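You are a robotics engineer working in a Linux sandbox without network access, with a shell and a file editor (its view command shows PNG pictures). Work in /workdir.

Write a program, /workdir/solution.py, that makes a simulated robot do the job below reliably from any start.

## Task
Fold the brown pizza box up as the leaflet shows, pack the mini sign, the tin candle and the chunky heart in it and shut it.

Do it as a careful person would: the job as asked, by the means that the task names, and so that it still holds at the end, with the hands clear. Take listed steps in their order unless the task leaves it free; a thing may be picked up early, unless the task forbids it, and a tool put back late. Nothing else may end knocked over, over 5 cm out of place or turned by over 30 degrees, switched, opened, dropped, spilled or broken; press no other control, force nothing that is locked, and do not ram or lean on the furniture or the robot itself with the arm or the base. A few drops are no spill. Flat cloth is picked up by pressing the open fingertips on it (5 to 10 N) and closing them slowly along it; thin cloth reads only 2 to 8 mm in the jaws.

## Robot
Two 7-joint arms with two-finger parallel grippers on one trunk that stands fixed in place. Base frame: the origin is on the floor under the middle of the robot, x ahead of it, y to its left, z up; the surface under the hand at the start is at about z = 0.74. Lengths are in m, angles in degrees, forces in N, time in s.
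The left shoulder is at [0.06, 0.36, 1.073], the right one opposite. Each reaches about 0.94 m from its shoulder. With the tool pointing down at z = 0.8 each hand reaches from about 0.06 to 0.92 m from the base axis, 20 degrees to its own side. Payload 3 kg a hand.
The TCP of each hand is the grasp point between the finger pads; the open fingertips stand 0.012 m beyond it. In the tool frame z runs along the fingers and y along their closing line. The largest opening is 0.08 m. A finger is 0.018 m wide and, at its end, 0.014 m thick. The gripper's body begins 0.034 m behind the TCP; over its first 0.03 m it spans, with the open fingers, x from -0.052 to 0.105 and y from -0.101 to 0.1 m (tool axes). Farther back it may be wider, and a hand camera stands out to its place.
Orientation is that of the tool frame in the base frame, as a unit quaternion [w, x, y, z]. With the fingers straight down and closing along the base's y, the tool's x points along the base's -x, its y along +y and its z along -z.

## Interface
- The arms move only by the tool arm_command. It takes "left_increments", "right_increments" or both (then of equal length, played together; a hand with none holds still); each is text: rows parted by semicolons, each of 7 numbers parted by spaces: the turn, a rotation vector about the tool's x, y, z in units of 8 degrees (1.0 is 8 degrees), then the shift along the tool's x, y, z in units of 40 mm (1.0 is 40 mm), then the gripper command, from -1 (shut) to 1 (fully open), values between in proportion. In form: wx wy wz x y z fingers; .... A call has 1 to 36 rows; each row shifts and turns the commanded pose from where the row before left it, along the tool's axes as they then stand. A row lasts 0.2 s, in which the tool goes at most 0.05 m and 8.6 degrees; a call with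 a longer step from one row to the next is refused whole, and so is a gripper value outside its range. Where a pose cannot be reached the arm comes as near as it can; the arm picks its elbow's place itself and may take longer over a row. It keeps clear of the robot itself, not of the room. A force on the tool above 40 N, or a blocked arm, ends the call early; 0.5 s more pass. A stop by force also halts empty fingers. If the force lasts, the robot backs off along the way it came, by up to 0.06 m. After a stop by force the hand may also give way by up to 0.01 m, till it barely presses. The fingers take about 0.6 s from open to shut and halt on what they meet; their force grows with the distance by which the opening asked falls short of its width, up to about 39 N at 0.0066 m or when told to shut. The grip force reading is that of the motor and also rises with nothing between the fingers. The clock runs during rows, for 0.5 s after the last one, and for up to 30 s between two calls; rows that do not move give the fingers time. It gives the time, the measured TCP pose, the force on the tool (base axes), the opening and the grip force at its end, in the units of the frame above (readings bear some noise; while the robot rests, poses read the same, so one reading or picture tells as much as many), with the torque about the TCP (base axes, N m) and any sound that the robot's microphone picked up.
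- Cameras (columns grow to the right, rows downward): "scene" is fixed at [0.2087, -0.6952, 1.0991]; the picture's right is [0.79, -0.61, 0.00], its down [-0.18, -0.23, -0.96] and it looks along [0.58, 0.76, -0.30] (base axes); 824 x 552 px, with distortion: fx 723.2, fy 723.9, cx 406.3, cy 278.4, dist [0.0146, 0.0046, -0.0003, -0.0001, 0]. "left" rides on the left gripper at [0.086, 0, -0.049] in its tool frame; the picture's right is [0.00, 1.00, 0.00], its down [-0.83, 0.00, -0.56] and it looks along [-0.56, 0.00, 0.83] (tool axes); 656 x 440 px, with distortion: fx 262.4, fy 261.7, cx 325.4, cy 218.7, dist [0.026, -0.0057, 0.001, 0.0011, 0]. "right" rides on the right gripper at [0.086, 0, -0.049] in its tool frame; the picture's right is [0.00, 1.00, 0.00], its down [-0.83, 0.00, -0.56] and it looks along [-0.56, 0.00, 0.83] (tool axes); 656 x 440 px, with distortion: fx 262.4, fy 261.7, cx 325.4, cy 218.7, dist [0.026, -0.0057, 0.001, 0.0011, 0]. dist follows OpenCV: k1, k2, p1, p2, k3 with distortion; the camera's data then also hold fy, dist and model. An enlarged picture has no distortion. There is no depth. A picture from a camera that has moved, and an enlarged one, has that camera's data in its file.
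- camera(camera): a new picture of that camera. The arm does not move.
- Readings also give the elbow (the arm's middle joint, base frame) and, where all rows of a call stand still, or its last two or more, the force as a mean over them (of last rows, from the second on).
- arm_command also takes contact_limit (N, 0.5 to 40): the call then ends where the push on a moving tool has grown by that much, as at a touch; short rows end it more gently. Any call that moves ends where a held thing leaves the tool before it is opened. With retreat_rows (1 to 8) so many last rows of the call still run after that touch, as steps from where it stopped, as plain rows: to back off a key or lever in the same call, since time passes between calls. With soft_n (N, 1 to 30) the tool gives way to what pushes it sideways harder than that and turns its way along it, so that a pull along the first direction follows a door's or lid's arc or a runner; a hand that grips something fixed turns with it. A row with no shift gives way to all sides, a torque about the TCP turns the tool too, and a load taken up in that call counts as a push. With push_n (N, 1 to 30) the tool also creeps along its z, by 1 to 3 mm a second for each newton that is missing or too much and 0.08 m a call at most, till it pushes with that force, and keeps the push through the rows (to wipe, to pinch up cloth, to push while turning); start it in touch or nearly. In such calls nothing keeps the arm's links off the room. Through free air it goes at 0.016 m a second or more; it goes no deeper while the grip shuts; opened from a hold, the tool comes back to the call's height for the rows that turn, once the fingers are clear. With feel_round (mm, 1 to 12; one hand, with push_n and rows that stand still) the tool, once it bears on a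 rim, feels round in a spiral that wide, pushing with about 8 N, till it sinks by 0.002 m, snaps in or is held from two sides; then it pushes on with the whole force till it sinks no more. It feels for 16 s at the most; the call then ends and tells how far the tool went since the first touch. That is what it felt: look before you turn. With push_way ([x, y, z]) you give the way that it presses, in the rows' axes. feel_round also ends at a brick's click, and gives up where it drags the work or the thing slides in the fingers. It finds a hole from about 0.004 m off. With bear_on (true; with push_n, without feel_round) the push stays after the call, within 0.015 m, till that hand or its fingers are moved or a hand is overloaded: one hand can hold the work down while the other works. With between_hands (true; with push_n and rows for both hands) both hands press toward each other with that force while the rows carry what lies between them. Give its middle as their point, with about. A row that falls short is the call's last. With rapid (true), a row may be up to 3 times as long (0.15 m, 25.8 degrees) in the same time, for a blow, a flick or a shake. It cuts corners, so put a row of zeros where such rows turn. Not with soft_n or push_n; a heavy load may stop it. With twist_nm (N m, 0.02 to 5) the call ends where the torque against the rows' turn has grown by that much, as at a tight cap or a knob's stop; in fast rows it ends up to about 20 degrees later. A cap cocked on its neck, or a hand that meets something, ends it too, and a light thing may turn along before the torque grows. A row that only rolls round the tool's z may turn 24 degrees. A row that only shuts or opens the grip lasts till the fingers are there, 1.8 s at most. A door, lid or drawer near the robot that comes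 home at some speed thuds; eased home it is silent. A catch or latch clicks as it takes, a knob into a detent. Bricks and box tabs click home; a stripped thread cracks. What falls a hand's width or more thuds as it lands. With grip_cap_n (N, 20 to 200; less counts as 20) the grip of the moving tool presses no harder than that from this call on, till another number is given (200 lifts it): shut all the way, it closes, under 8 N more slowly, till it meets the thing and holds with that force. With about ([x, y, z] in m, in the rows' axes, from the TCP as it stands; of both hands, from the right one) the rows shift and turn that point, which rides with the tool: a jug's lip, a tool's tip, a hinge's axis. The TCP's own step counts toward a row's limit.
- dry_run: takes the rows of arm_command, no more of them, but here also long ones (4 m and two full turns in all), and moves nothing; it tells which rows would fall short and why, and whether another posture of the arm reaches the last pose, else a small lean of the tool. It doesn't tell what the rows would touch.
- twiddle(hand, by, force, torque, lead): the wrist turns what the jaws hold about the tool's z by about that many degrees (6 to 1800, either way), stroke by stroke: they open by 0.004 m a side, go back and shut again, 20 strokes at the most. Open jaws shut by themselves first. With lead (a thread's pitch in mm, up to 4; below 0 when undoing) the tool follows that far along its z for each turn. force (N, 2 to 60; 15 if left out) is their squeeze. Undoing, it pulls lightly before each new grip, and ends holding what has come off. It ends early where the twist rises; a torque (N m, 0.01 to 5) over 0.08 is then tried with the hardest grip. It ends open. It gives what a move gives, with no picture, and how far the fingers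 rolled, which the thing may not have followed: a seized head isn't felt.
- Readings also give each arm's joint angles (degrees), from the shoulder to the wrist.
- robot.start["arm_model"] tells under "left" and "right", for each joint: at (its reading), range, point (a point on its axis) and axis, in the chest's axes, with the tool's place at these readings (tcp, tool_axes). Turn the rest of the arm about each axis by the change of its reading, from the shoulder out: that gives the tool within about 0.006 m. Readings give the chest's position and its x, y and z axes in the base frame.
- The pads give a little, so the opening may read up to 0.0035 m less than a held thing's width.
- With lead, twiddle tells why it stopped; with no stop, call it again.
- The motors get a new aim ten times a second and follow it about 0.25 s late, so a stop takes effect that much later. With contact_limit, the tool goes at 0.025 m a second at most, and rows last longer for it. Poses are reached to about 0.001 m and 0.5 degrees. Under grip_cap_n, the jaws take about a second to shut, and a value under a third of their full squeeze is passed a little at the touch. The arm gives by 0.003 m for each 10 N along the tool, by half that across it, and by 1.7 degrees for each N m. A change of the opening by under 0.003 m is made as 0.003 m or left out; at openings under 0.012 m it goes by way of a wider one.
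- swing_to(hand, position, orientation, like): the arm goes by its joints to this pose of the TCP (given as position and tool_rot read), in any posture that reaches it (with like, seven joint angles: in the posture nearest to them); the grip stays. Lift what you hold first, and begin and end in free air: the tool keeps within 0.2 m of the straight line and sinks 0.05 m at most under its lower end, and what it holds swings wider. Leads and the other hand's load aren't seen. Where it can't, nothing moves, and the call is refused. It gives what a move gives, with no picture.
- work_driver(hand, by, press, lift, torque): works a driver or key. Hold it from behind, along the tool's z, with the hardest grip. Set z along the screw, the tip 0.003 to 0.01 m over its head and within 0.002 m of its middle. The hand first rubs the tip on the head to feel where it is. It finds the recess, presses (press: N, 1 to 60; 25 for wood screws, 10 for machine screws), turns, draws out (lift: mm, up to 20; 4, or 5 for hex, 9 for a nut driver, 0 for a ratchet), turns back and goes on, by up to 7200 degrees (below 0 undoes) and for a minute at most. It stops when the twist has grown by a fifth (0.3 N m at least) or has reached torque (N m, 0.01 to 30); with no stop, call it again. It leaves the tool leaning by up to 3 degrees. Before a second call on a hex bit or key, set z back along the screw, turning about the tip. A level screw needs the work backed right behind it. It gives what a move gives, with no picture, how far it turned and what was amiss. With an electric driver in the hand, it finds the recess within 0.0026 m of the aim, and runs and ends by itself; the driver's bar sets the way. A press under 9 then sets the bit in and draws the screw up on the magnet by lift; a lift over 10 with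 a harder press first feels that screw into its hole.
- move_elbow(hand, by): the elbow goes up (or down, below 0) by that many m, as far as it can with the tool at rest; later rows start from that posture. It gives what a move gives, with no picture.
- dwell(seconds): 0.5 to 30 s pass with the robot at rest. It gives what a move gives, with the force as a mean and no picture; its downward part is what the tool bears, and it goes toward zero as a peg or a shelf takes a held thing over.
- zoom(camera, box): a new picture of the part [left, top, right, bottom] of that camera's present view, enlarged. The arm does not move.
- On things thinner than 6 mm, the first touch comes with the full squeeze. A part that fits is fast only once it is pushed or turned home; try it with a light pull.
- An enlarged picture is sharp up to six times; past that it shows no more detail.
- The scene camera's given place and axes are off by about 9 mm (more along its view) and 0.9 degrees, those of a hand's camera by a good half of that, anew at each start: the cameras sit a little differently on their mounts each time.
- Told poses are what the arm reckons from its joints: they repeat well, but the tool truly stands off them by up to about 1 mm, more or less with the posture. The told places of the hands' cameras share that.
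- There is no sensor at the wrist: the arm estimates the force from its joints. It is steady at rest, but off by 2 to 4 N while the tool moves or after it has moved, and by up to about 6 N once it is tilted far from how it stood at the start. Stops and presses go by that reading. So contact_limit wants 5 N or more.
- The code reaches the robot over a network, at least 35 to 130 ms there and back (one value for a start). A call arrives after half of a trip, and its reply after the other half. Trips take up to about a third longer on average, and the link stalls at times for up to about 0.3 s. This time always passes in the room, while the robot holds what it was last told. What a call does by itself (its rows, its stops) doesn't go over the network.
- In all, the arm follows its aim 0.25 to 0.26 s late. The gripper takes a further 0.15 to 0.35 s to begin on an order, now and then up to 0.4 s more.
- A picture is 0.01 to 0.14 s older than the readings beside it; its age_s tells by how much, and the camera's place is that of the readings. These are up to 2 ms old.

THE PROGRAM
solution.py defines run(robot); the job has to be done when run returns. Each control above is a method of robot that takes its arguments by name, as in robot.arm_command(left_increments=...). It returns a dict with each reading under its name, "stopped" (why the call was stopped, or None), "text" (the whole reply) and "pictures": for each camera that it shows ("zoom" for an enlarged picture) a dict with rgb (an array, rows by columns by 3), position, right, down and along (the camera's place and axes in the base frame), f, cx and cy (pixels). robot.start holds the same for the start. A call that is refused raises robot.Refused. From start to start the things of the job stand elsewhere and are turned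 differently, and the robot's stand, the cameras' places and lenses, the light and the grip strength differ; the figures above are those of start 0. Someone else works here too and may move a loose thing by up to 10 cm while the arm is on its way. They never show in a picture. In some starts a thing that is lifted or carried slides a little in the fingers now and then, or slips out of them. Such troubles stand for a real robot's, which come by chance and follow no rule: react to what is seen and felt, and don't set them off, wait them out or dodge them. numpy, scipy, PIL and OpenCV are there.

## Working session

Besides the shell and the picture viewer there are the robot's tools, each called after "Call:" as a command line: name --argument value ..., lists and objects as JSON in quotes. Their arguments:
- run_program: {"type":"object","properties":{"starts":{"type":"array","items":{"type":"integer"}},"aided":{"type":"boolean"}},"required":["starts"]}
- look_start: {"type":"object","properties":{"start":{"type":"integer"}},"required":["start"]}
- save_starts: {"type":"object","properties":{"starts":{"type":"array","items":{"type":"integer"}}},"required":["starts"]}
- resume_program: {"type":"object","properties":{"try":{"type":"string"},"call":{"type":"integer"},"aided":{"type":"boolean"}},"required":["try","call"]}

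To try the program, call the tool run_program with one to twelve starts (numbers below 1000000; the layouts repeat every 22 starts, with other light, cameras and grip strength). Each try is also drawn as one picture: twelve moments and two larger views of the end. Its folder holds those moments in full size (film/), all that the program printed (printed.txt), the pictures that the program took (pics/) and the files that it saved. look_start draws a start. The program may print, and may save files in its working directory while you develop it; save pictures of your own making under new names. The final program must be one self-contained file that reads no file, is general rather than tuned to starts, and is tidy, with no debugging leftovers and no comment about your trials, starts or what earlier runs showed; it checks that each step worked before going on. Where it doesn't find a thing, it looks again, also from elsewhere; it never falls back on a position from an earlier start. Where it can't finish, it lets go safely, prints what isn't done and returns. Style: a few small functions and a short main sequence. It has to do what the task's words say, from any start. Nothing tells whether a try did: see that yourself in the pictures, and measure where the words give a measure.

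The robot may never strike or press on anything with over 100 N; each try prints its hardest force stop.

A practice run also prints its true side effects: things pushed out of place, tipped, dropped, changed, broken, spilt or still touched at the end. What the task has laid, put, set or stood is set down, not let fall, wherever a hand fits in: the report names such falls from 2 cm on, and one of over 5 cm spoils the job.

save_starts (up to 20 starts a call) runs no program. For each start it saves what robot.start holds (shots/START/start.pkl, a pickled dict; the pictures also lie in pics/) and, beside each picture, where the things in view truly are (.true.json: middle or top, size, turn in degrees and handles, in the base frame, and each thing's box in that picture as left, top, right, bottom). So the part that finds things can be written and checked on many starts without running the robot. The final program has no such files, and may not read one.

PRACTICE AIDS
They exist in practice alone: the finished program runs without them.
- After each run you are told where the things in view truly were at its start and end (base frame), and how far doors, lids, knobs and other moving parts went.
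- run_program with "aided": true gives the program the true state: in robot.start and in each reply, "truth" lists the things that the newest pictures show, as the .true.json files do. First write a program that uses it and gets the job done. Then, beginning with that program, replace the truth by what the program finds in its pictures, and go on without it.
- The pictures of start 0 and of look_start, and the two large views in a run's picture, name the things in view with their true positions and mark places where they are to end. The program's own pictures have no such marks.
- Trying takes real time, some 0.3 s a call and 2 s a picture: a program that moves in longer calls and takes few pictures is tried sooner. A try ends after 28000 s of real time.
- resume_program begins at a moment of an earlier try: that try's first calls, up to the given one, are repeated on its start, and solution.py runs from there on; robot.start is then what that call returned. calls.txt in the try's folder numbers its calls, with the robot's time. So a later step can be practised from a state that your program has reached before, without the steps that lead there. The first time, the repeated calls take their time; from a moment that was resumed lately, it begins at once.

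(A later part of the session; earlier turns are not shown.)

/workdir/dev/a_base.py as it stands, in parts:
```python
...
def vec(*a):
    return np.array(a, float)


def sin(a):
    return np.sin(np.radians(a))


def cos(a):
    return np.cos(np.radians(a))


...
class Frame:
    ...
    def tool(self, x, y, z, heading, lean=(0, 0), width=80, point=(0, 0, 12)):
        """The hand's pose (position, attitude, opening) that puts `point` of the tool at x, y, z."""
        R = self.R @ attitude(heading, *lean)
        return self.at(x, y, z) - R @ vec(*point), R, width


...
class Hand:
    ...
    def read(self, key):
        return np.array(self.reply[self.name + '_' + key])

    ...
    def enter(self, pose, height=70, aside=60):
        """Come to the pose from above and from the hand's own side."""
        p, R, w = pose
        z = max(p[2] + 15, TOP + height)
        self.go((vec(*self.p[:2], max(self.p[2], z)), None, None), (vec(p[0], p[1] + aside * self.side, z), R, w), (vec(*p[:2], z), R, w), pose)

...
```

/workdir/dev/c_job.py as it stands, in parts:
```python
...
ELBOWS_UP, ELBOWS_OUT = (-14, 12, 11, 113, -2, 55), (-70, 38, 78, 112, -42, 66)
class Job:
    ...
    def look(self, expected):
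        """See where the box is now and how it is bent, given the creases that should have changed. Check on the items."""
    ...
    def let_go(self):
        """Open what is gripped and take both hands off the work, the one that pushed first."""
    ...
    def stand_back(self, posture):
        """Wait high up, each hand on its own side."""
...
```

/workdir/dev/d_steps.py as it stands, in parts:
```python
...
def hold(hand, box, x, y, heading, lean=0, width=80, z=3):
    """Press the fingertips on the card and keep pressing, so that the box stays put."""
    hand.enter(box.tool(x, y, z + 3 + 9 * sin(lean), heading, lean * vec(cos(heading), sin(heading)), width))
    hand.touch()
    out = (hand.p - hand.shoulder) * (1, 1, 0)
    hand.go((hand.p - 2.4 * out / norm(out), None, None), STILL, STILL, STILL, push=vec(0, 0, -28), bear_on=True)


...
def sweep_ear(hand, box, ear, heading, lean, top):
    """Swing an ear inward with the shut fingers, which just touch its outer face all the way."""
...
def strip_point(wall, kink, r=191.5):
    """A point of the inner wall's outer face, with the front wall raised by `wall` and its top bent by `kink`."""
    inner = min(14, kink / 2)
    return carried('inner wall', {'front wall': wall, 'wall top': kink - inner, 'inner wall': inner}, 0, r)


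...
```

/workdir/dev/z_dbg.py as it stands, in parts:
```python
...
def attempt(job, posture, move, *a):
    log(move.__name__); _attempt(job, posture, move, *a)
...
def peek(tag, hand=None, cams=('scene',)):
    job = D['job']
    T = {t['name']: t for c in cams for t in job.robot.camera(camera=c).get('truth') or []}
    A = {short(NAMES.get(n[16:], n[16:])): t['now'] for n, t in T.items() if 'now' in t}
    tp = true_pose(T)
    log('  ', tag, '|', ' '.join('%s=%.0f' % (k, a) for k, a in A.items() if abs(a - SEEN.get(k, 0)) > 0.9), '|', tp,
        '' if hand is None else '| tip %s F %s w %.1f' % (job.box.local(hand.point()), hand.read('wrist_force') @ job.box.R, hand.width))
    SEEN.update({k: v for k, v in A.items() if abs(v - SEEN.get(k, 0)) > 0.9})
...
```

```bash
cd /workdir/dev; cat b_vis.py
```

```text
# ------------------------------------------------------------------ seeing

XS, YS = np.arange(330, 1150, 4.0), np.arange(-680, 640, 4.0)


class View:
    """A hand camera's picture, its colours measured against the table's grey.

    `mount` holds the camera's errors: a turn, a shift, and by how many pixels colours bleed."""

    def __init__(self, picture, mount):
        self.mount = mount
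        self.eye, self.axes = vec(*picture['position']) * 1000, np.array([picture[k] for k in ('right', 'down', 'along')])
        self.f, self.c = vec(picture['f'], picture['fy']), vec(picture['cx'], picture['cy'])
        K = vec([self.f[0], 0, self.c[0]], [0, self.f[1], self.c[1]], [0, 0, 1])
        rgb = cv2.GaussianBlur(cv2.undistort(picture['rgb'], K, vec(*picture['dist'])).astype(np.float32) + 1, (0, 0), 0.8)
        sample = self.plan(rgb, np.arange(540, 920, 4), np.arange(-440, 400, 4), 0).reshape(-1, 3)
        sample = sample[sample.min(1) > 50] if (sample.min(1) > 50).any() else rgb.reshape(-1, 3)
        warmth = sample[:, 0] / sample[:, 2]
        self.rgb = rgb / np.median(sample[warmth < np.percentile(warmth, 10) + 0.1], 0)
        red, green, blue = np.moveaxis(self.rgb, 2, 0)
        light, self.warmth = self.rgb.mean(2), red - blue
        self.brown = np.clip(self.warmth / light / 0.15 - 0.7, 0, 1) * (red < 1.8 * green)
        # These two are above 1 on what is red or white, and below it on the table and the card.
        self.red = (red - 2 * green + blue) / light / 0.3
        self.white = light / 1.13 * np.clip(2 - self.warmth / light / 0.11, 0, 1)

    def pixel(self, P):
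        q = (P - self.eye) @ self.axes.T @ turn(*self.mount[:3]) + self.mount[3:6]
        return q[..., :2] / np.maximum(q[..., 2:], 1) * self.f + self.c

    def ground(self, uv):
        """Where the rays through these pixels meet the table's plane."""
        back = turn(*self.mount[:3]).T @ self.axes
        eye = self.eye - self.mount[3:6] @ back
        ray = np.concatenate([(uv - self.c) / self.f, np.ones_like(uv[..., :1])], -1) @ back
        return eye + ray * (TOP - eye[2]) / np.minimum(ray[..., 2:], -0.01)

    @staticmethod
    def read(image, uv):
        """The image at these pixels; NaN at its rim and where the open fingers are."""
        values = cv2.remap(image.astype(np.float32), uv.astype(np.float32), None, cv2.INTER_LINEAR)
        u, v = abs(uv[..., 0] / image.shape[1] - 0.5), uv[..., 1] / image.shape[0]
        values[(u > 0.475) | (v < 0.03) | (v > np.interp(u, (0.12, 0.13, 0.25, 0.475), (0.97, 0.64, 0.64, 0.9)))] = np.nan
        return values

    def plan(self, image, xs, ys, z):
        """The image as a map of the level z above the table."""
        return self.read(image, self.pixel(grid(xs, ys, [TOP + z])[:, :, 0]))

    def card(self, table):
        """For each pixel, from -1 to 1, whether it shows card. Beyond the table's edge, the floor is a redder brown."""
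        uv = grid(*map(np.arange, self.brown.shape))[..., ::-1].astype(float)
        over_table = table.holds(self.ground(uv))
        hue = cv2.blur((self.rgb[..., 1] - self.rgb[..., 2]) / np.maximum(self.warmth, 0.01), (5, 5))
        usual = np.median(np.r_[hue[over_table & (self.brown > 0.9)], 0.58])
        likely = np.where(over_table, 1, np.clip((hue - usual) / 0.03 + 1.3, -1, 1))
        return np.nan_to_num(self.read(self.brown * (1 + likely) - 1, uv))

    def hide(self, points):
        """Take no notice of the colours of the thing that these points span."""
        hidden = cv2.dilate(fill(self.brown.shape, [hull(np.clip(self.pixel(points), -2000, 2000))]), np.ones((13, 13))) > 0
        self.white[hidden] = self.brown[hidden] = np.nan

    def silhouette(self, box):
        return fill(self.brown.shape, [self.pixel(box.panel(*face)) for face in box.faces()])


def grid(*axes):
    return np.stack(np.meshgrid(*axes, indexing='ij'), -1)


def hull(points):
    return cv2.convexHull(points.astype(np.float32))[:, 0]


def fill(shape, polygons):
    mask = np.zeros(shape, np.float32)
    for polygon in polygons:
        cv2.fillPoly(mask, [np.round(np.clip(polygon, -2000, 2000) * 16).astype(np.int32)], 1, shift=4)
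    return mask


def cells(points):
    """Row and column of these places in a map over XS and YS."""
    return (points[..., :2] - (XS[0], YS[0])) / (XS[1] - XS[0])


def covered(polygons, margin):
    """The map of what lies within `margin` of these polygons."""
    free = 1 - fill((len(XS), len(YS)), [cells(polygon)[:, ::-1] for polygon in polygons])
    return cv2.distanceTransform(free.astype(np.uint8), cv2.DIST_L2, 5) * (XS[1] - XS[0]) <= margin


def common(views, colour, xs, ys, z):
    """How much of a colour all the views that see a place find there."""
    return np.nan_to_num(np.fmin.reduce([view.plan(getattr(view, colour), xs, ys, z) for view in views]))


def above(plan, level):
    return np.clip((plan - level) / 0.12 + 0.5, 0, 1)


def match(plan, xs, ys, shape, yaws, rim, shadow=()):
    """The frame in which a shape best matches a map, and how much it stands out from its rim (0 to 1).

    What the shape covers when shifted by `shadow` may look like it or not."""
    cell, best = xs[1] - xs[0], []
    half, width = int((norm(np.concatenate(shape), axis=1).max() + 3 * rim) / cell), int(rim / cell) * 2 + 1
    plan = np.pad(plan, half)
    for yaw in yaws:
        polygons = [polygon @ turn(0, 0, yaw)[:2, :2].T for polygon in shape]
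        shadows = [hull(np.r_[polygon, polygon + shadow]) for polygon in polygons if len(shadow)]
        inside, most = (fill((2 * half + 1,) * 2, [p[:, ::-1] / cell + half for p in some]) for some in (polygons, polygons + shadows))
        around = cv2.dilate(most, cv2.getStructuringElement(cv2.MORPH_ELLIPSE, (width, width))) - most
        _, score, _, (j, i) = cv2.minMaxLoc(cv2.matchTemplate(plan, inside / inside.sum() - around / around.sum(), cv2.TM_CCORR))
        best.append((score, xs[i], ys[j], yaw))
    score, *pose = max(best)
    return Frame(*pose), score


class Table:
    """The top's edges: the first long line in front of the flat blank, and two lines the top's width apart."""

    WIDTH = 818

    def __init__(self, views, box):
        maps = np.array([view.plan(view.rgb, XS, YS, 0) for view in views])
        maps[:, covered(box.outlines(), 12)] = np.nan
        across = self.lines(maps[:, :, abs(YS + 40) < 380], 30) * (XS < box.at(0, -80)[0])
        if across.max() < 0.1:
            raise Stopped("the table's edge was not seen")
        self.near = np.average(XS, weights=across ** 2 * (abs(XS - XS[across >= 0.1].max() + 3) < 6))
        along = self.lines(maps[:, abs(XS - self.near - 200) < 185].swapaxes(1, 2), 10)
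        rights = np.arange(YS[0], YS[-1] - self.WIDTH)
        both = np.interp(rights, YS, along) * np.interp(rights + self.WIDTH, YS, along)
        if both.max() < 0.02:
            raise Stopped("the table's sides were not seen")
        self.right, self.left = rights[both.argmax()] + vec(0, self.WIDTH)

    @staticmethod
    def lines(maps, least):
        """For each row of the maps, the change of colour across most of it, in the view that shows it best."""
        steps = norm(maps[:, 2:] - maps[:, :-2], axis=-1)
        return np.pad(np.max([[np.percentile(row[row > 0], 35) if (row > 0).sum() > least else 0 for row in rows] for rows in steps], 0), 1)

    def holds(self, P, margin=0):
        return (P[..., 0] > self.near + margin) & (P[..., 1] > self.right + margin) & (P[..., 1] < self.left - margin)


def find_leaflet(views, box, table):
    """Points all over the leaflet, which leans back from its lower edge."""
    where = table.holds(grid(XS, YS), 10) & (abs(XS - table.near - 400) < 130)[:, None] & ~covered(box.outlines(), 4)
    printed = [np.maximum(above(view.plan(view.white, XS, YS, 5), 1), view.plan(view.brown, XS, YS, 5)) for view in views]
    foot, score = match(np.nan_to_num(np.fmin.reduce(printed)) * where, XS, YS, [vec(*rect(0, 24, -210, 210))], range(-30, 31, 2), 28, (400, 0))
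    if score < 0.4:
        raise Stopped('the leaflet was not seen')
    return np.array([foot.at(0.5 * z, y, z) for y in range(-210, 211, 12) for z in range(0, 270, 12)])


def find_box(views, angles):
    """Roughly where the box is, from the brown that is seen."""
    footprint = [outline[:, :2] for outline in Box(0, 0, 0, angles).outlines() if outline[:, 2].max() < TOP + 70]
    frame, _ = match(common(views, 'brown', XS, YS, 3), XS, YS, footprint, range(-180, 180, 3), 20)
    return Box(*frame.o[:2], frame.yaw, angles)


def guess_angles(views, box, table, expected):
    """Bend these creases so that the silhouette best covers what looks like card and spares what does not."""
    evidence = [view.card(table) for view in views]

    def support(bent):
        surprise = sum(abs(bent.angles[crease] - angle) for crease, angle in expected.items())
        return sum((view.silhouette(bent) * e).sum() for view, e in zip(views, evidence)) - 2 * surprise

    box = max(box.bent(expected), box.bent({crease: box.angles.get(crease, 0) for crease in expected}), key=support)
    for crease in expected:
        box = max(box, *[box.bent({crease: angle}) for angle in range(0, 111, 10)], key=support)
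    return box


def edge_marks(view, box, reach):
    """Points on the box's silhouette, panel by panel, with where their edge is seen and the way across it."""
    mask, steps, marks = view.silhouette(box), np.arange(-reach - 2, reach + 2.1, 0.5), []
    for name, face in box.faces():
        points, sides = along_outline(face, 5)
        uv = view.pixel(box.panel(name, points))
        along = view.pixel(box.panel(name, points + 0.01 * sides)) - uv
        across = along[:, ::-1] * (1, -1) / (norm(along, axis=1, keepdims=True) + 1e-9)
        cover = view.read(mask, uv[:, None] + across[:, None] * vec(-4, -2, 2, 4)[:, None])
        across *= np.where(cover[:, :1] > 0.5, 1, -1)
        warmth, brown = (view.read(image, uv[:, None] + across[:, None] * steps[:, None]) for image in (view.warmth, view.brown))
        fall = np.nan_to_num((warmth[:, :-8] - warmth[:, 8:]) * (brown[:, :-8] - brown[:, 8:] > 0.4))
        weights = np.fmax(-np.diff(warmth), 0) ** 2 * (abs(np.arange(len(steps) - 1) - fall.argmax(1)[:, None] - 3.5) < 5)
        seen = uv + across * (weights @ (steps[1:] - 0.25) / (weights.sum(1) + 1e-9))[:, None]
        keep = (abs(cover @ (1, 1, -1, -1)) == 2) & np.isfinite(warmth).all(1) & (fall.max(1) > 0.1)
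        if keep.any():
            marks.append((view, name, points[keep], seen[keep], across[keep]))
    return marks


def fit_box(views, box, creases=(), mounts=()):
    """Fit the box's place, these creases and these camera mounts to the edges seen. None if the edges disagree."""
    x = start = vec(*box.o[:2], box.yaw, *[box.angles[crease] for crease in creases], *np.ravel(mounts))
    spread = vec(20, 20, 5, *[4] * len(creases), *[0.5, 0.5, 0.5, 5, 5, 7, 1] * len(mounts))

    def state(x):
        for mount, value in zip(mounts, x[3 + len(creases):].reshape(-1, 7)):
            mount[:] = value
        return Box(*x[:3], {**box.angles, **dict(zip(creases, x[3:]))})

    def misses(x):
        now = state(x)
        return np.concatenate([[], *[((view.pixel(now.panel(name, points)) - seen) * across).sum(1) + view.mount[6]
                                     for view, name, points, seen, across in marks]])

    for reach in (14, 10, 6, 6):
        marks = [mark for view in views for mark in edge_marks(view, state(x), reach)]
        x = least_squares(lambda x: np.r_[np.arctan(misses(x) * 4 / reach) * reach / 4, (x - start) / spread], x, x_scale=spread, max_nfev=8).x
    agree = abs(misses(x)) < 2
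    return state(x) if agree.sum() > max(70, 0.7 * len(agree)) else None


class Item:
    """A thing to pack. It is gripped across its own y axis, and looks the same when turned by `period`."""

    def __init__(self, name, colour, outline, height, width, period, spot):
        self.name, self.colour, self.outline, self.height = name, colour, np.array(outline), height
        self.width, self.period, self.spot, self.frame = width, period, spot, None

    def points(self, frame):
        rim = along_outline(self.outline, 8)[0]
        return np.array([frame.at(*p, z) for p in rim for z in (self.height - 12, self.height)])

    def gone(self, views):
        """Whether bare table shows where the item was."""
        top = np.array([[self.frame.at(*p, self.height) for p in along_outline(0.7 * self.outline, 4)[0]]])
        own, brown = (vec(*[view.read(getattr(view, colour), view.pixel(top)).mean() for view in views]) for colour in (self.colour, 'brown'))
        return ((own < 1) & (brown < 0.2)).any() and not (own > 1).any()

    def best_match(self, views, xs, ys, yaws, flank=()):
        """Where the item's top matches best, be it in light or in shade; None if it is not clearly seen."""
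        lettering = np.ones((int(2.5 / (xs[1] - xs[0])) * 2 + 1,) * 2)
        plan = cv2.morphologyEx(common(views, self.colour, xs, ys, self.height), cv2.MORPH_CLOSE, lettering)
        matches = [match(above(plan, level), xs, ys, [self.outline], yaws, 10, flank) for level in (0.7, 0.85, 1, 1.12)]
        frame, score = max(matches, key=lambda found: found[1])
        return frame if score > 0.72 else None

    def find(self, views, table):
        """Look for the item all over the table; True if it is seen."""
        xs, ys = np.arange(table.near - 20, table.near + 530, 2.5), np.arange(table.right - 20, table.left + 20, 2.5)
        frame = self.best_match(views, xs, ys, range(0, self.period, 6))
        if frame:
            self.frame = frame
            self.sight(min(views, key=lambda view: norm(view.eye - frame.o)), 70)
        return bool(frame)

    def sight(self, view, around=150):
        """Place the item exactly from one close view, in which its flanks show too; True if it is seen."""
        frame = self.frame
        for reach, cell in ((around, 2), (60, 0.7)):
            xs, ys = (np.arange(-reach, reach, cell) + frame.o[i] for i in (0, 1))
            yaws = range(0, self.period, 6) if cell > 1 else frame.yaw + np.arange(-6, 6.1, 1.5) * (self.period > 1)
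            frame = self.best_match([view], xs, ys, yaws, (view.eye - frame.o)[:2] * self.height / (view.eye[2] - TOP))
            if not frame:
                return False
        self.frame = frame
        return True


def things_to_pack():
    """The items, each with its place in the box and the heading of the hand that sets it there."""
    a = np.arange(0, 360, 10)
    heart = np.c_[28 * sin(a) ** 3, 1.76 * (2.5 + 13 * cos(a) - 5 * cos(2 * a) - 2 * cos(3 * a) - cos(4 * a))]
    return [Item('mini sign', 'white', rect(-45, 45, -25, 25), 22, 49.3, 180, (28, 19, 270)),
            Item('tin candle', 'white', 25.5 * np.c_[cos(a), sin(a)], 32, 52.7, 1, (-42, 25, 360)),
            Item('chunky heart', 'red', heart, 20, 48.8, 360, (-26, -47, 90))]
```

```bash
cd /workdir; cat dev/tr.py; python dev/tr.py 109_start6 125 158 | cut -c1-230; echo; python dev/tr.py 109_start14 108 136 | cut -c1-230
```

```text
import sys,pickle,numpy as np
np.set_printoptions(precision=0,suppress=True,linewidth=220)
def load(run):
    f=open('/workdir/runs/%s/trace.pkl'%run,'rb'); out=[]
    while 1:
        try: out.append(pickle.load(f))
        except EOFError: return out
if __name__=='__main__':
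  a,b=int(sys.argv[2]),int(sys.argv[3]); v=sys.argv[4] if len(sys.argv)>4 else ''
  for n,where,kw,r in load(sys.argv[1]):
    if a<=n<=b:
        hs=''.join(h[0] for h in ('left','right') if h+'_increments' in kw)
        print(n,' '.join(where.split()[-2:]),hs,max([len(x.split(';')) for k,x in kw.items() if 'incr' in k]+[0]),[k for k in kw if 'incr' not in k],
              *['%s %s F%s w%.0f'%(h[0].upper(),np.array(r[h+'_position'])*1000-(0,0,740),np.array(r[h+'_wrist_force']),r[h+'_width']*1000) for h in ('left','right')], (r['stopped'] or '')[:130])
        if 'j' in v: print('     ',*[np.array(r[h+'_joint angles']) for h in ('left','right')])
        if 't' in v: print(r['text'])
125 fold:1255 stand_back:664 lr 7 [] L [660. 430. 272.] F[-0. -0. -2.] w80 R [ 662. -370.  273.] F[ 1.  2. -0.] w80 
126 enter:252 _g:1398 r 16 [] L [660. 429. 272.] F[ 0.  0. -1.] w80 R [546.  36.  18.] F[0. 1. 1.] w80 
127 shift:235 _g:1398 r 18 ['contact_limit'] L [660. 429. 272.] F[-0. -0. -1.] w80 R [546.  36.  15.] F[1. 0. 1.] w80 stopped in row 12 (right hand): the force on the tool changed by as much as was asked; the commanded pose now li
128 hold:887 _g:1398 r 4 ['bear_on', 'push_n', 'push_way'] L [660. 429. 273.] F[-0.  0. -1.] w80 R [546.  36.  15.] F[-1. -5. 28.] w80 
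129 enter:252 _g:1398 l 18 [] L [542. 321.  18.] F[ 1.  0. -0.] w0 R [546.  36.  15.] F[-1. -4. 27.] w80 
130 roll_front:1044 _g:1398 l 36 [] L [544. 215.  70.] F[2. 2. 4.] w40 R [547.  36.  15.] F[ 1. -2. 27.] w80 
131 roll_front:1044 _g:1398 l 1 [] L [544. 212.  68.] F[2. 3. 3.] w40 R [547.  36.  15.] F[ 0. -2. 27.] w80 
132 roll_front:1045 _g:1398 l 8 [] L [544. 194.  61.] F[3. 1. 6.] w28 R [547.  36.  15.] F[ 0. -2. 27.] w80 
133 roll_front:1046 _g:1398 l 12 [] L [546. 192.  59.] F[ 2. -0.  3.] w28 R [547.  36.  15.] F[-1. -1.  3.] w80 stopped in row 9 (left hand): the force on the tool passed its limit at 43 N (the readings are from after the stop); t
134 leave:256 _g:1398 l 4 [] L [546. 193. 128.] F[ 1.  1. -2.] w28 R [548.  36.  15.] F[-0.  0.  3.] w80 
135 leave:256 _g:1398 r 6 [] L [546. 193. 128.] F[ 2.  1. -2.] w28 R [547.  36. 129.] F[ 1.  1. -0.] w80 
136 _fresh:1381 views:598 lr 16 [] L [553. 256. 242.] F[ 1. -2.  0.] w80 R [ 559. -194.  242.] F[-0.  1.  0.] w80 
139 fold:1255 stand_back:664 lr 7 [] L [660. 428. 273.] F[ 0. -1. -2.] w80 R [ 661. -370.  272.] F[-1.  2.  0.] w80 
140 stand_back:668 take_posture:230  0 ['hand', 'position', 'orientation', 'like'] L [659. 428. 273.] F[ 2. -2. -2.] w80 R [ 661. -370.  272.] F[-1.  1. -1.] w80 
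141 enter:252 _g:1398 r 16 [] L [660. 428. 273.] F[ 1. -2. -0.] w80 R [548.  37.  18.] F[-0.  2.  0.] w80 
142 shift:235 _g:1398 r 18 ['contact_limit'] L [660. 428. 273.] F[ 1. -2. -0.] w80 R [548.  37.  16.] F[-0.  1. -0.] w80 stopped in row 12 (right hand): the force on the tool changed by as much as was asked; the commanded pose now
143 hold:887 _g:1398 r 4 ['bear_on', 'push_n', 'push_way'] L [659. 428. 273.] F[ 1. -2. -0.] w80 R [548.  36.  15.] F[-2. -3. 27.] w80 
144 enter:252 _g:1398 l 18 [] L [543. 321.  18.] F[0. 0. 0.] w0 R [548.  36.  15.] F[-3. -3. 28.] w80 
145 roll_front:1044 _g:1398 l 36 [] L [545. 216.  69.] F[1. 2. 2.] w40 R [548.  37.  15.] F[-2. -2. 27.] w80 
146 roll_front:1044 _g:1398 l 1 [] L [545. 213.  67.] F[-0.  1.  2.] w40 R [548.  37.  15.] F[-2. -3. 27.] w80 
147 roll_front:1045 _g:1398 l 8 [] L [545. 195.  60.] F[-0.  3.  5.] w28 R [548.  37.  15.] F[-2. -4. 27.] w80 
148 roll_front:1046 _g:1398 l 12 [] L [546. 190.  34.] F[ 2. -0.  6.] w29 R [548.  37.  15.] F[-1. -1. 28.] w80 
149 leave:256 _g:1398 r 4 [] L [546. 190.  33.] F[ 1. -1.  5.] w29 R [545.  35.  76.] F[ 1.  1. -2.] w80 
150 shift:235 _g:1398 r 4 [] L [545. 190.  32.] F[-0.  1.  5.] w29 R [ 545. -114.  121.] F[1. 2. 0.] w80 
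151 roll_front:1049 _g:1398 l 6 [] L [546. 187.  28.] F[1. 1. 2.] w28 R [ 545. -114.  121.] F[1. 2. 0.] w80 
152 lock_front:1056 _g:1398 l 4 [] L [546. 186.  28.] F[2. 1. 1.] w22 R [ 545. -114.  121.] F[ 1.  2. -0.] w80 
153 lock_front:1056 _g:1398 l 4 [] L [546. 185.  28.] F[ 1. -0.  2.] w19 R [ 545. -114.  121.] F[ 1.  2. -0.] w80 
154 lock_front:1056 _g:1398 l 4 [] L [546. 186.  28.] F[-4.  1. 15.] w9 R [ 545. -114.  121.] F[1. 2. 0.] w80 
155 jaws:238 _g:1398 l 5 [] L [546. 186.  28.] F[ 1. -1. -0.] w30 R [ 545. -114.  121.] F[0. 2. 0.] w80 
156 shift:235 _g:1398 l 2 [] L [546. 186.  87.] F[ 1.  0. -2.] w30 R [ 545. -114.  121.] F[-0.  2. -1.] w80 
157 enter:252 _g:1398 l 16 [] L [546. 193.  66.] F[ 0. -2. -0.] w80 R [ 545. -115.  121.] F[1. 2. 1.] w80 
158 shift:235 _g:1398 l 18 ['contact_limit'] L [546. 192.  65.] F[ 0. -0.  1.] w80 R [ 545. -115.  121.] F[1. 2. 1.] w80 stopped in row 8 (left hand): the force on the tool changed by as much as was asked; the commanded pose now l

108 fold:1255 stand_back:664 lr 6 [] L [659. 430. 272.] F[-0. -1.  1.] w80 R [ 661. -371.  271.] F[ 1. -1.  0.] w80 
109 enter:252 _g:1398 r 15 [] L [660. 430. 272.] F[1. 0. 1.] w80 R [650.  28.  18.] F[ 1. -0.  1.] w80 
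110 shift:235 _g:1398 r 18 ['contact_limit'] L [660. 430. 272.] F[1. 0. 1.] w80 R [650.  29.  16.] F[ 1. -2.  2.] w80 stopped in row 10 (right hand): the force on the tool changed by as much as was asked; the commanded pose now li
111 hold:887 _g:1398 r 4 ['bear_on', 'push_n', 'push_way'] L [660. 430. 273.] F[1. 0. 1.] w80 R [650.  29.  15.] F[-3. -5. 27.] w80 
112 enter:252 _g:1398 l 18 [] L [642. 313.  18.] F[ 0. -0.  1.] w0 R [650.  29.  15.] F[-4. -5. 28.] w80 
113 roll_front:1044 _g:1398 l 36 [] L [644. 208.  70.] F[-0.  2.  5.] w40 R [650.  29.  15.] F[-2. -4. 26.] w80 
114 roll_front:1044 _g:1398 l 1 [] L [645. 205.  68.] F[-1.  3.  3.] w40 R [650.  29.  15.] F[-3. -5. 28.] w80 
115 roll_front:1045 _g:1398 l 8 [] L [645. 187.  61.] F[-1.  2.  6.] w28 R [651.  29.  15.] F[-2. -5. 27.] w80 
116 roll_front:1046 _g:1398 l 12 [] L [647. 185.  59.] F[1. 1. 6.] w28 R [651.  29.  16.] F[ 1. -3.  4.] w80 stopped in row 10 (left hand): the force on the tool passed its limit at 46 N (the readings are from after the stop); the
117 leave:256 _g:1398 l 4 [] L [646. 185. 128.] F[ 2.  0. -1.] w28 R [652.  29.  16.] F[ 0. -2.  6.] w80 
118 leave:256 _g:1398 r 6 [] L [646. 185. 128.] F[ 1.  1. -0.] w28 R [652.  29. 129.] F[ 0. -2.  1.] w80 
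119 _fresh:1381 views:598 lr 16 [] L [655. 250. 242.] F[ 0.  0. -0.] w80 R [ 666. -201.  242.] F[ 1. -1.  2.] w80 
122 fold:1255 stand_back:664 lr 6 [] L [661. 430. 273.] F[-0.  0.  1.] w80 R [ 660. -370.  271.] F[ 1. -1. -0.] w80 
123 enter:252 _g:1398 r 15 [] L [661. 430. 272.] F[ 0. -0.  1.] w80 R [651.  30.  18.] F[1. 0. 0.] w80 
124 shift:235 _g:1398 r 18 ['contact_limit'] L [661. 430. 272.] F[1. 0. 1.] w80 R [652.  30.  16.] F[ 2. -1.  2.] w80 stopped in row 10 (right hand): the force on the tool changed by as much as was asked; the commanded pose now li
125 hold:887 _g:1398 r 4 ['bear_on', 'push_n', 'push_way'] L [660. 430. 272.] F[1. 1. 1.] w80 R [652.  30.  15.] F[-2. -6. 27.] w80 
126 enter:252 _g:1398 l 18 [] L [645. 315.  18.] F[ 2. -0.  1.] w0 R [652.  30.  15.] F[-1. -5. 27.] w80 
127 roll_front:1044 _g:1398 l 36 [] L [646. 210.  68.] F[2. 3. 3.] w40 R [652.  30.  15.] F[-0. -4. 27.] w80 
128 roll_front:1044 _g:1398 l 1 [] L [647. 207.  67.] F[2. 3. 3.] w40 R [652.  30.  15.] F[-0. -4. 27.] w80 
129 roll_front:1045 _g:1398 l 8 [] L [648. 189.  60.] F[1. 3. 4.] w28 R [652.  30.  15.] F[ 0. -5. 28.] w80 
130 roll_front:1046 _g:1398 l 12 [] L [647. 185.  32.] F[2. 1. 5.] w28 R [652.  30.  15.] F[ 1. -5. 29.] w80 
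131 leave:256 _g:1398 r 4 [] L [647. 184.  31.] F[ 1. -0.  1.] w28 R [650.  28.  45.] F[ 1. -1.  2.] w80 stopped in row 2 (left hand): the held thing left the tool; the commanded pose is now the measured one
132 leave:256 _g:1398 l 5 [] L [648. 184. 131.] F[ 1. -0. -2.] w29 R [650.  28.  46.] F[ 2. -1.  3.] w80 
133 leave:256 _g:1398 r 5 [] L [648. 184. 130.] F[ 1.  0. -1.] w28 R [649.  28. 104.] F[0. 0. 1.] w80 stopped in row 3 (left hand): the held thing left the tool; the commanded pose is now the measured one
134 _fresh:1381 views:598 lr 16 [] L [657. 250. 242.] F[-0. -0. -1.] w80 R [ 667. -200.  242.] F[ 0. -1.  2.] w80 
```

```bash
cd /workdir; cat dev/build; sh dev/build res 109_start6 124 <<'E'
def go(job):
    left, right, box = job.left, job.right, job.box
    job.stand_back(ELBOWS_OUT)
    def finger(y, z, width):
        return box.tool(0, y, z, 180, (0, 18), width, (0, -width / 2 - 14, 10))
    def curl(wall, kink, width):
        point = strip_point(wall, kink) - 13 * vec(0, sin(18), cos(18)) if wall + kink < 72 else strip_point(wall, kink, 178.5)
        return finger(*point[1:], width)
    def astride(y, z, width=28, lean=18):
        return box.tool(0, y, z, 180, (0, lean), width, (0, max(width, 9) / 2, 12))
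    hold(right, box, 0, -70, 270)
    left.enter(finger(198, 13, 0), height=110, aside=0)
    left.go(*[curl(*stage) for stage in ((6, 26, 0), (18, 45, 0), (30, 58, 14), (45, 65, 27), (62, 70, 40), (76, 78, 40))], step=4)
    peek('curl', left, ('right', 'scene'))
    for y, width, lean in ((110, 40, 18), (105, 36, 20), (100, 32, 22), (95.5, 28, 25)):
        left.go(astride(y, 42.5, width, lean), step=3)
        peek('astride %s' % y, left, ('right', 'scene'))
    for place in ((95.5, 40), (94, 35), (93.5, 32), (93, 30), (93, 28), (93, 26), (93, 24)):
        left.go(astride(*place), step=3, swing=3)
        peek('down %s' % (place,), left, ('right', 'scene'))
        if abs(left.read('wrist_force')[2]) > 20: break
    job.robot.zoom(camera='right', box=[200, 60, 460, 240])
    job.robot.zoom(camera='scene', box=[200, 200, 600, 480])
E
```

```text
#!/bin/sh
# build            -> final solution;  build dbg -> with logging;  build res TRY CALL <<code -> resume helper
cd /workdir/dev
cat a_base.py b_vis.py c_job.py d_steps.py e_main.py > ../solution.py
[ -n "$1" ] && cat z_dbg.py >> ../solution.py
if [ "$1" = res ]; then
python3 - "$2" "$3" >> ../solution.py <<'P'
import sys,base64
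print("STATE = pickle.loads(__import__('base64').b64decode(%r))" % base64.b64encode(open('/workdir/runs/%s/state_%s.pkl'%(sys.argv[1],sys.argv[2]),'rb').read()))
print("def run(robot):\n    job = restore(robot, STATE); D['n'] = %s; D['echo'] = 1\n    try: go(job)\n    except (Unfinished, Stopped) as e: print('Not done', e)" % sys.argv[2])
P
cat >> ../solution.py
fi
[ "$1" = add ] && cat >> ../solution.py
python3 -c "exec(open('/workdir/solution.py').read())"
```

Call:
resume_program --try "109_start6" --call 124 --aided true

```text
start 6: the program ran to its end; ended at 306 s after 29 calls; force stops 0; side effects: shipper is still touched; shipper inner is still touched; shipper right side is still touched; shipper left side is still touched; picture: runs/110_start6/film.png
truly, at the start (base frame, m): brown pizza box middle [0.574, 0.095, 0.741], turned -177.0 degrees; mini sign middle [0.618, -0.327, 0.751], turned -92.0 degrees; brown pizza box inside top [0.574, 0.094, 0.743], turned -177.0 degrees; tin candle middle [0.844, -0.317, 0.756], turned -105.0 degrees; chunky heart middle [0.659, 0.348, 0.75], turned 83.0 degrees; brown pizza box front wall middle [0.567, 0.211, 0.741], turned to -0.0 degrees (shut 90.0, open 0.0); brown pizza box wall top middle [0.566, 0.238, 0.741], turned to -0.0 degrees (shut 90.0, open 0.0); brown pizza box inner wall middle [0.564, 0.265, 0.741], turned to 0.0 degrees (shut 90.0, open 0.0); brown pizza box left front ear middle [0.678, 0.219, 0.741], turned to -0.0 degrees (shut 90.0, open 0.0); brown pizza box left side middle [0.684, 0.102, 0.741], turned to 0.0 degrees (shut 90.0, open 0.0); brown pizza box right front ear middle [0.457, 0.206, 0.741], turned to -0.0 degrees (shut 90.0, open 0.0); brown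 pizza box right lid wing middle [0.486, -0.139, 0.741], turned to 0.0 degrees (shut 90.0, open 0.0); brown pizza box right side middle [0.463, 0.089, 0.741], turned to -0.0 degrees (shut 90.0, open 0.0); brown pizza box lid flap middle [0.593, -0.236, 0.741], turned to 0.0 degrees (shut 90.0, open 0.0); brown pizza box lid middle [0.587, -0.131, 0.741], turned to 0.0 degrees (shut 90.0, open 0.0); brown pizza box back wall middle [0.58, -0.02, 0.741], turned to -0.0 degrees (shut 90.0, open 0.0)
truly, at the end (base frame, m): brown pizza box middle [0.544, 0.106, 0.741], turned -179.0 degrees; mini sign middle [0.666, -0.346, 0.751], turned -93.0 degrees; brown pizza box inside top [0.544, 0.104, 0.743], turned -179.0 degrees; tin candle middle [0.844, -0.317, 0.756], turned -105.0 degrees; chunky heart middle [0.659, 0.348, 0.75], turned 83.0 degrees; brown pizza box wall top middle [0.542, 0.193, 0.791], turned to 68.7 degrees (shut 90.0, open 0.0); brown pizza box inner wall middle [0.543, 0.167, 0.79], turned to 24.2 degrees (shut 90.0, open 0.0); brown pizza box front wall middle [0.542, 0.197, 0.766], turned to 91.0 degrees (shut 90.0, open 0.0); brown pizza box back wall middle [0.547, -0.01, 0.742], turned to 0.4 degrees (shut 90.0, open 0.0); brown pizza box left front ear middle [0.602, 0.191, 0.768], turned to 98.7 degrees (shut 90.0, open 0.0); brown pizza box right front ear middle [0.483, 0.186, 0.767], turned to 104.6 degrees (shut 90.0, open 0.0); brown pizza box right back ear middle [0.442, -0.006, 0.764], turned to -37.6 degrees (shut 90.0, open 0.0); brown pizza box left back ear middle [0.651, -0.001, 0.764], turned to -37.9 degrees (shut 90.0, open 0.0); brown pizza box right side middle [0.456, 0.104, 0.766], turned to 86.2 degrees (shut 90.0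, open 0.0); brown pizza box left side middle [0.632, 0.108, 0.766], turned to 85.9 degrees (shut 90.0, open 0.0); brown pizza box lid middle [0.549, -0.12, 0.742], turned to -0.4 degrees (shut 90.0, open 0.0)
truly, parts that move: brown pizza box front wall turns from 90 (shut) to 0 (open) degrees: -0 at the start, -0 to 91.1 on the way, 91 at the end; brown pizza box wall top turns from 90 (shut) to 0 (open) degrees: -0 at the start, -0 to 68.7 on the way, 68.7 at the end; brown pizza box inner wall turns from 90 (shut) to 0 (open) degrees: 0 at the start, 0 to 24.2 on the way, 24.2 at the end; brown pizza box left front ear turns from 90 (shut) to 0 (open) degrees: -0 at the start, -76.7 to 99 on the way, 98.7 at the end; brown pizza box left side turns from 90 (shut) to 0 (open) degrees: 0 at the start, 0 to 160.5 on the way, 85.9 at the end; brown pizza box right front ear turns from 90 (shut) to 0 (open) degrees: -0 at the start, -75.9 to 106.2 on the way, 104.6 at the end; brown pizza box right lid wing turns from 90 (shut) to 0 (open) degrees: 0 at the start, 0 to 0.3 on the way, 0.3 at the end; brown pizza box right side turns from 90 (shut) to 0 (open) degrees: -0 at the start, -0.8 to 160.2 on the way, 86.2 at the end
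133/295s    curl | wt=59 iw=12 FW=81 ffe=88 nfe=92 fbe=-38 nbe=-38 fs=82 ns=78 | [544.2 106.    1.3] | tip [  0.5 102.2  57.8] F [2.1 1.5 3.7] w 40.3
136/297s    astride 110 | wt=62 FW=91 ffe=99 nfe=106 fs=84 ns=81 | [544.2 106.    1.3] | tip [ 0.7 90.6 51.6] F [0.9 0.8 7. ] w 40.5
139/299s    astride 105 | wt=65 iw=10 ffe=98 nfe=105 ns=82 | [544.2 106.    1.3] | tip [ 0.8 88.7 51.4] F [3.4 1.9 4.8] w 35.8
142/300s    astride 100 | iw=9 | [544.2 106.2   1.3] | tip [ 0.6 86.  51.2] F [3.1 2.3 4.6] w 31.9
145/302s    astride 95.5 | wt=67 ffe=99 nfe=104 fs=85 ns=84 | [544.2 106.2   1.3] | tip [ 0.7 83.6 50.8] F [0.8 3.6 4.5] w 28.1
148/303s    down (95.5, 40) | iw=16 | [544.2 106.2   1.3] | tip [ 0.6 83.5 50.3] F [-2.5  4.5 13. ] w 28.1
151/305s    down (94, 35) | wt=68 iw=24 ns=86 fs=86 | [544.2 106.2   1.3] | tip [ 0.6 83.1 48. ] F [-6.1  8.  22.3] w 28.1
```

```bash
cd /workdir; ls runs/110_start6/pics | tail -8
```

```text
185_right.json
185_right.png
186_scene.json
186_scene.png
187_zoom.json
187_zoom.png
188_zoom.json
188_zoom.png
```

View /workdir/runs/110_start6/pics/187_zoom.png

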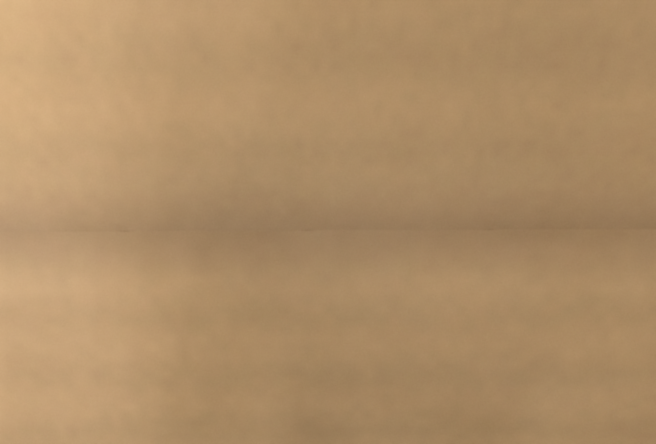

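View /workdir/runs/110_start6/pics/188_zoom.png

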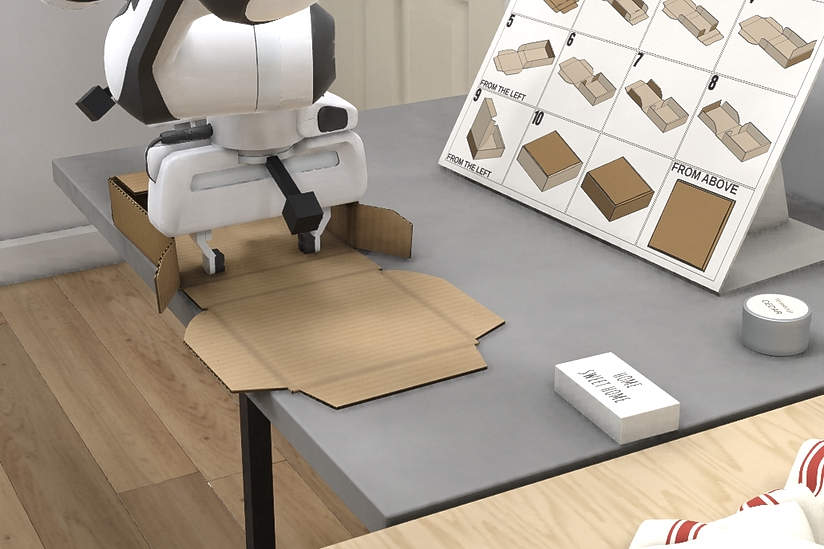

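```bash
cd /workdir; cat > /tmp/roll_trace.py <<'E'
def roll_trace(left, right, box):
    def finger(y, z, width):
        return box.tool(0, y, z, 180, (0, 18), width, (0, -width / 2 - 14, 10))
    def curl(wall, kink, width):
        point = strip_point(wall, kink) - 13 * vec(0, sin(18), cos(18)) if wall + kink < 72 else strip_point(wall, kink, 178.5)
        return finger(*point[1:], width)
    def astride(y, z, width=28, lean=18):
        return box.tool(0, y, z, 180, (0, lean), width, (0, max(width, 9) / 2, 12))
    hold(right, box, 0, -70, 270)
    left.enter(finger(198, 13, 0), height=110, aside=0)
    for st in (((6, 26, 0), (18, 45, 0), (30, 58, 14)), ((45, 65, 27), (62, 70, 40)), ((76, 78, 40),)):
        left.go(*[curl(*stage) for stage in st], step=4)
        peek('curl', left)
    for y, width, lean in ((110, 40, 18), (105, 36, 20), (100, 32, 22), (95.5, 28, 25)):
        left.go(astride(y, 42.5, width, lean), step=3)
        peek('astride %s' % y, left)
    for place in ((95.5, 40), (94, 35), (93.5, 32), (93, 28), (93, 24), (93, 20), (93, 16)):
        left.go(astride(*place), step=3, swing=3)
        peek('down %s' % (place,), left)
        if abs(left.read('wrist_force')[2]) > 28: break
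E
(cat /tmp/roll_trace.py; cat <<'E'
def go(job):
    left, right, box = job.left, job.right, job.box
    job.stand_back(ELBOWS_OUT)
    hold(right, box, 0, -175, 270)
    for ear in ('far front ear', 'near front ear'):
        sweep_ear(left, box, ear, 90, (0, 15), 168)
    job.let_go()
    job.look({'far front ear': 84, 'near front ear': 84, 'far side': 88, 'near side': 88})
    attempt(job, ELBOWS_OUT, crease_front)
    job.look({'wall top': 21, 'front wall': 4, 'inner wall': 0})
    job.stand_back(ELBOWS_OUT)
    roll_trace(left, right, job.box)
E
) | sh dev/build res 109_start6 83
```

```text
(no output)
```

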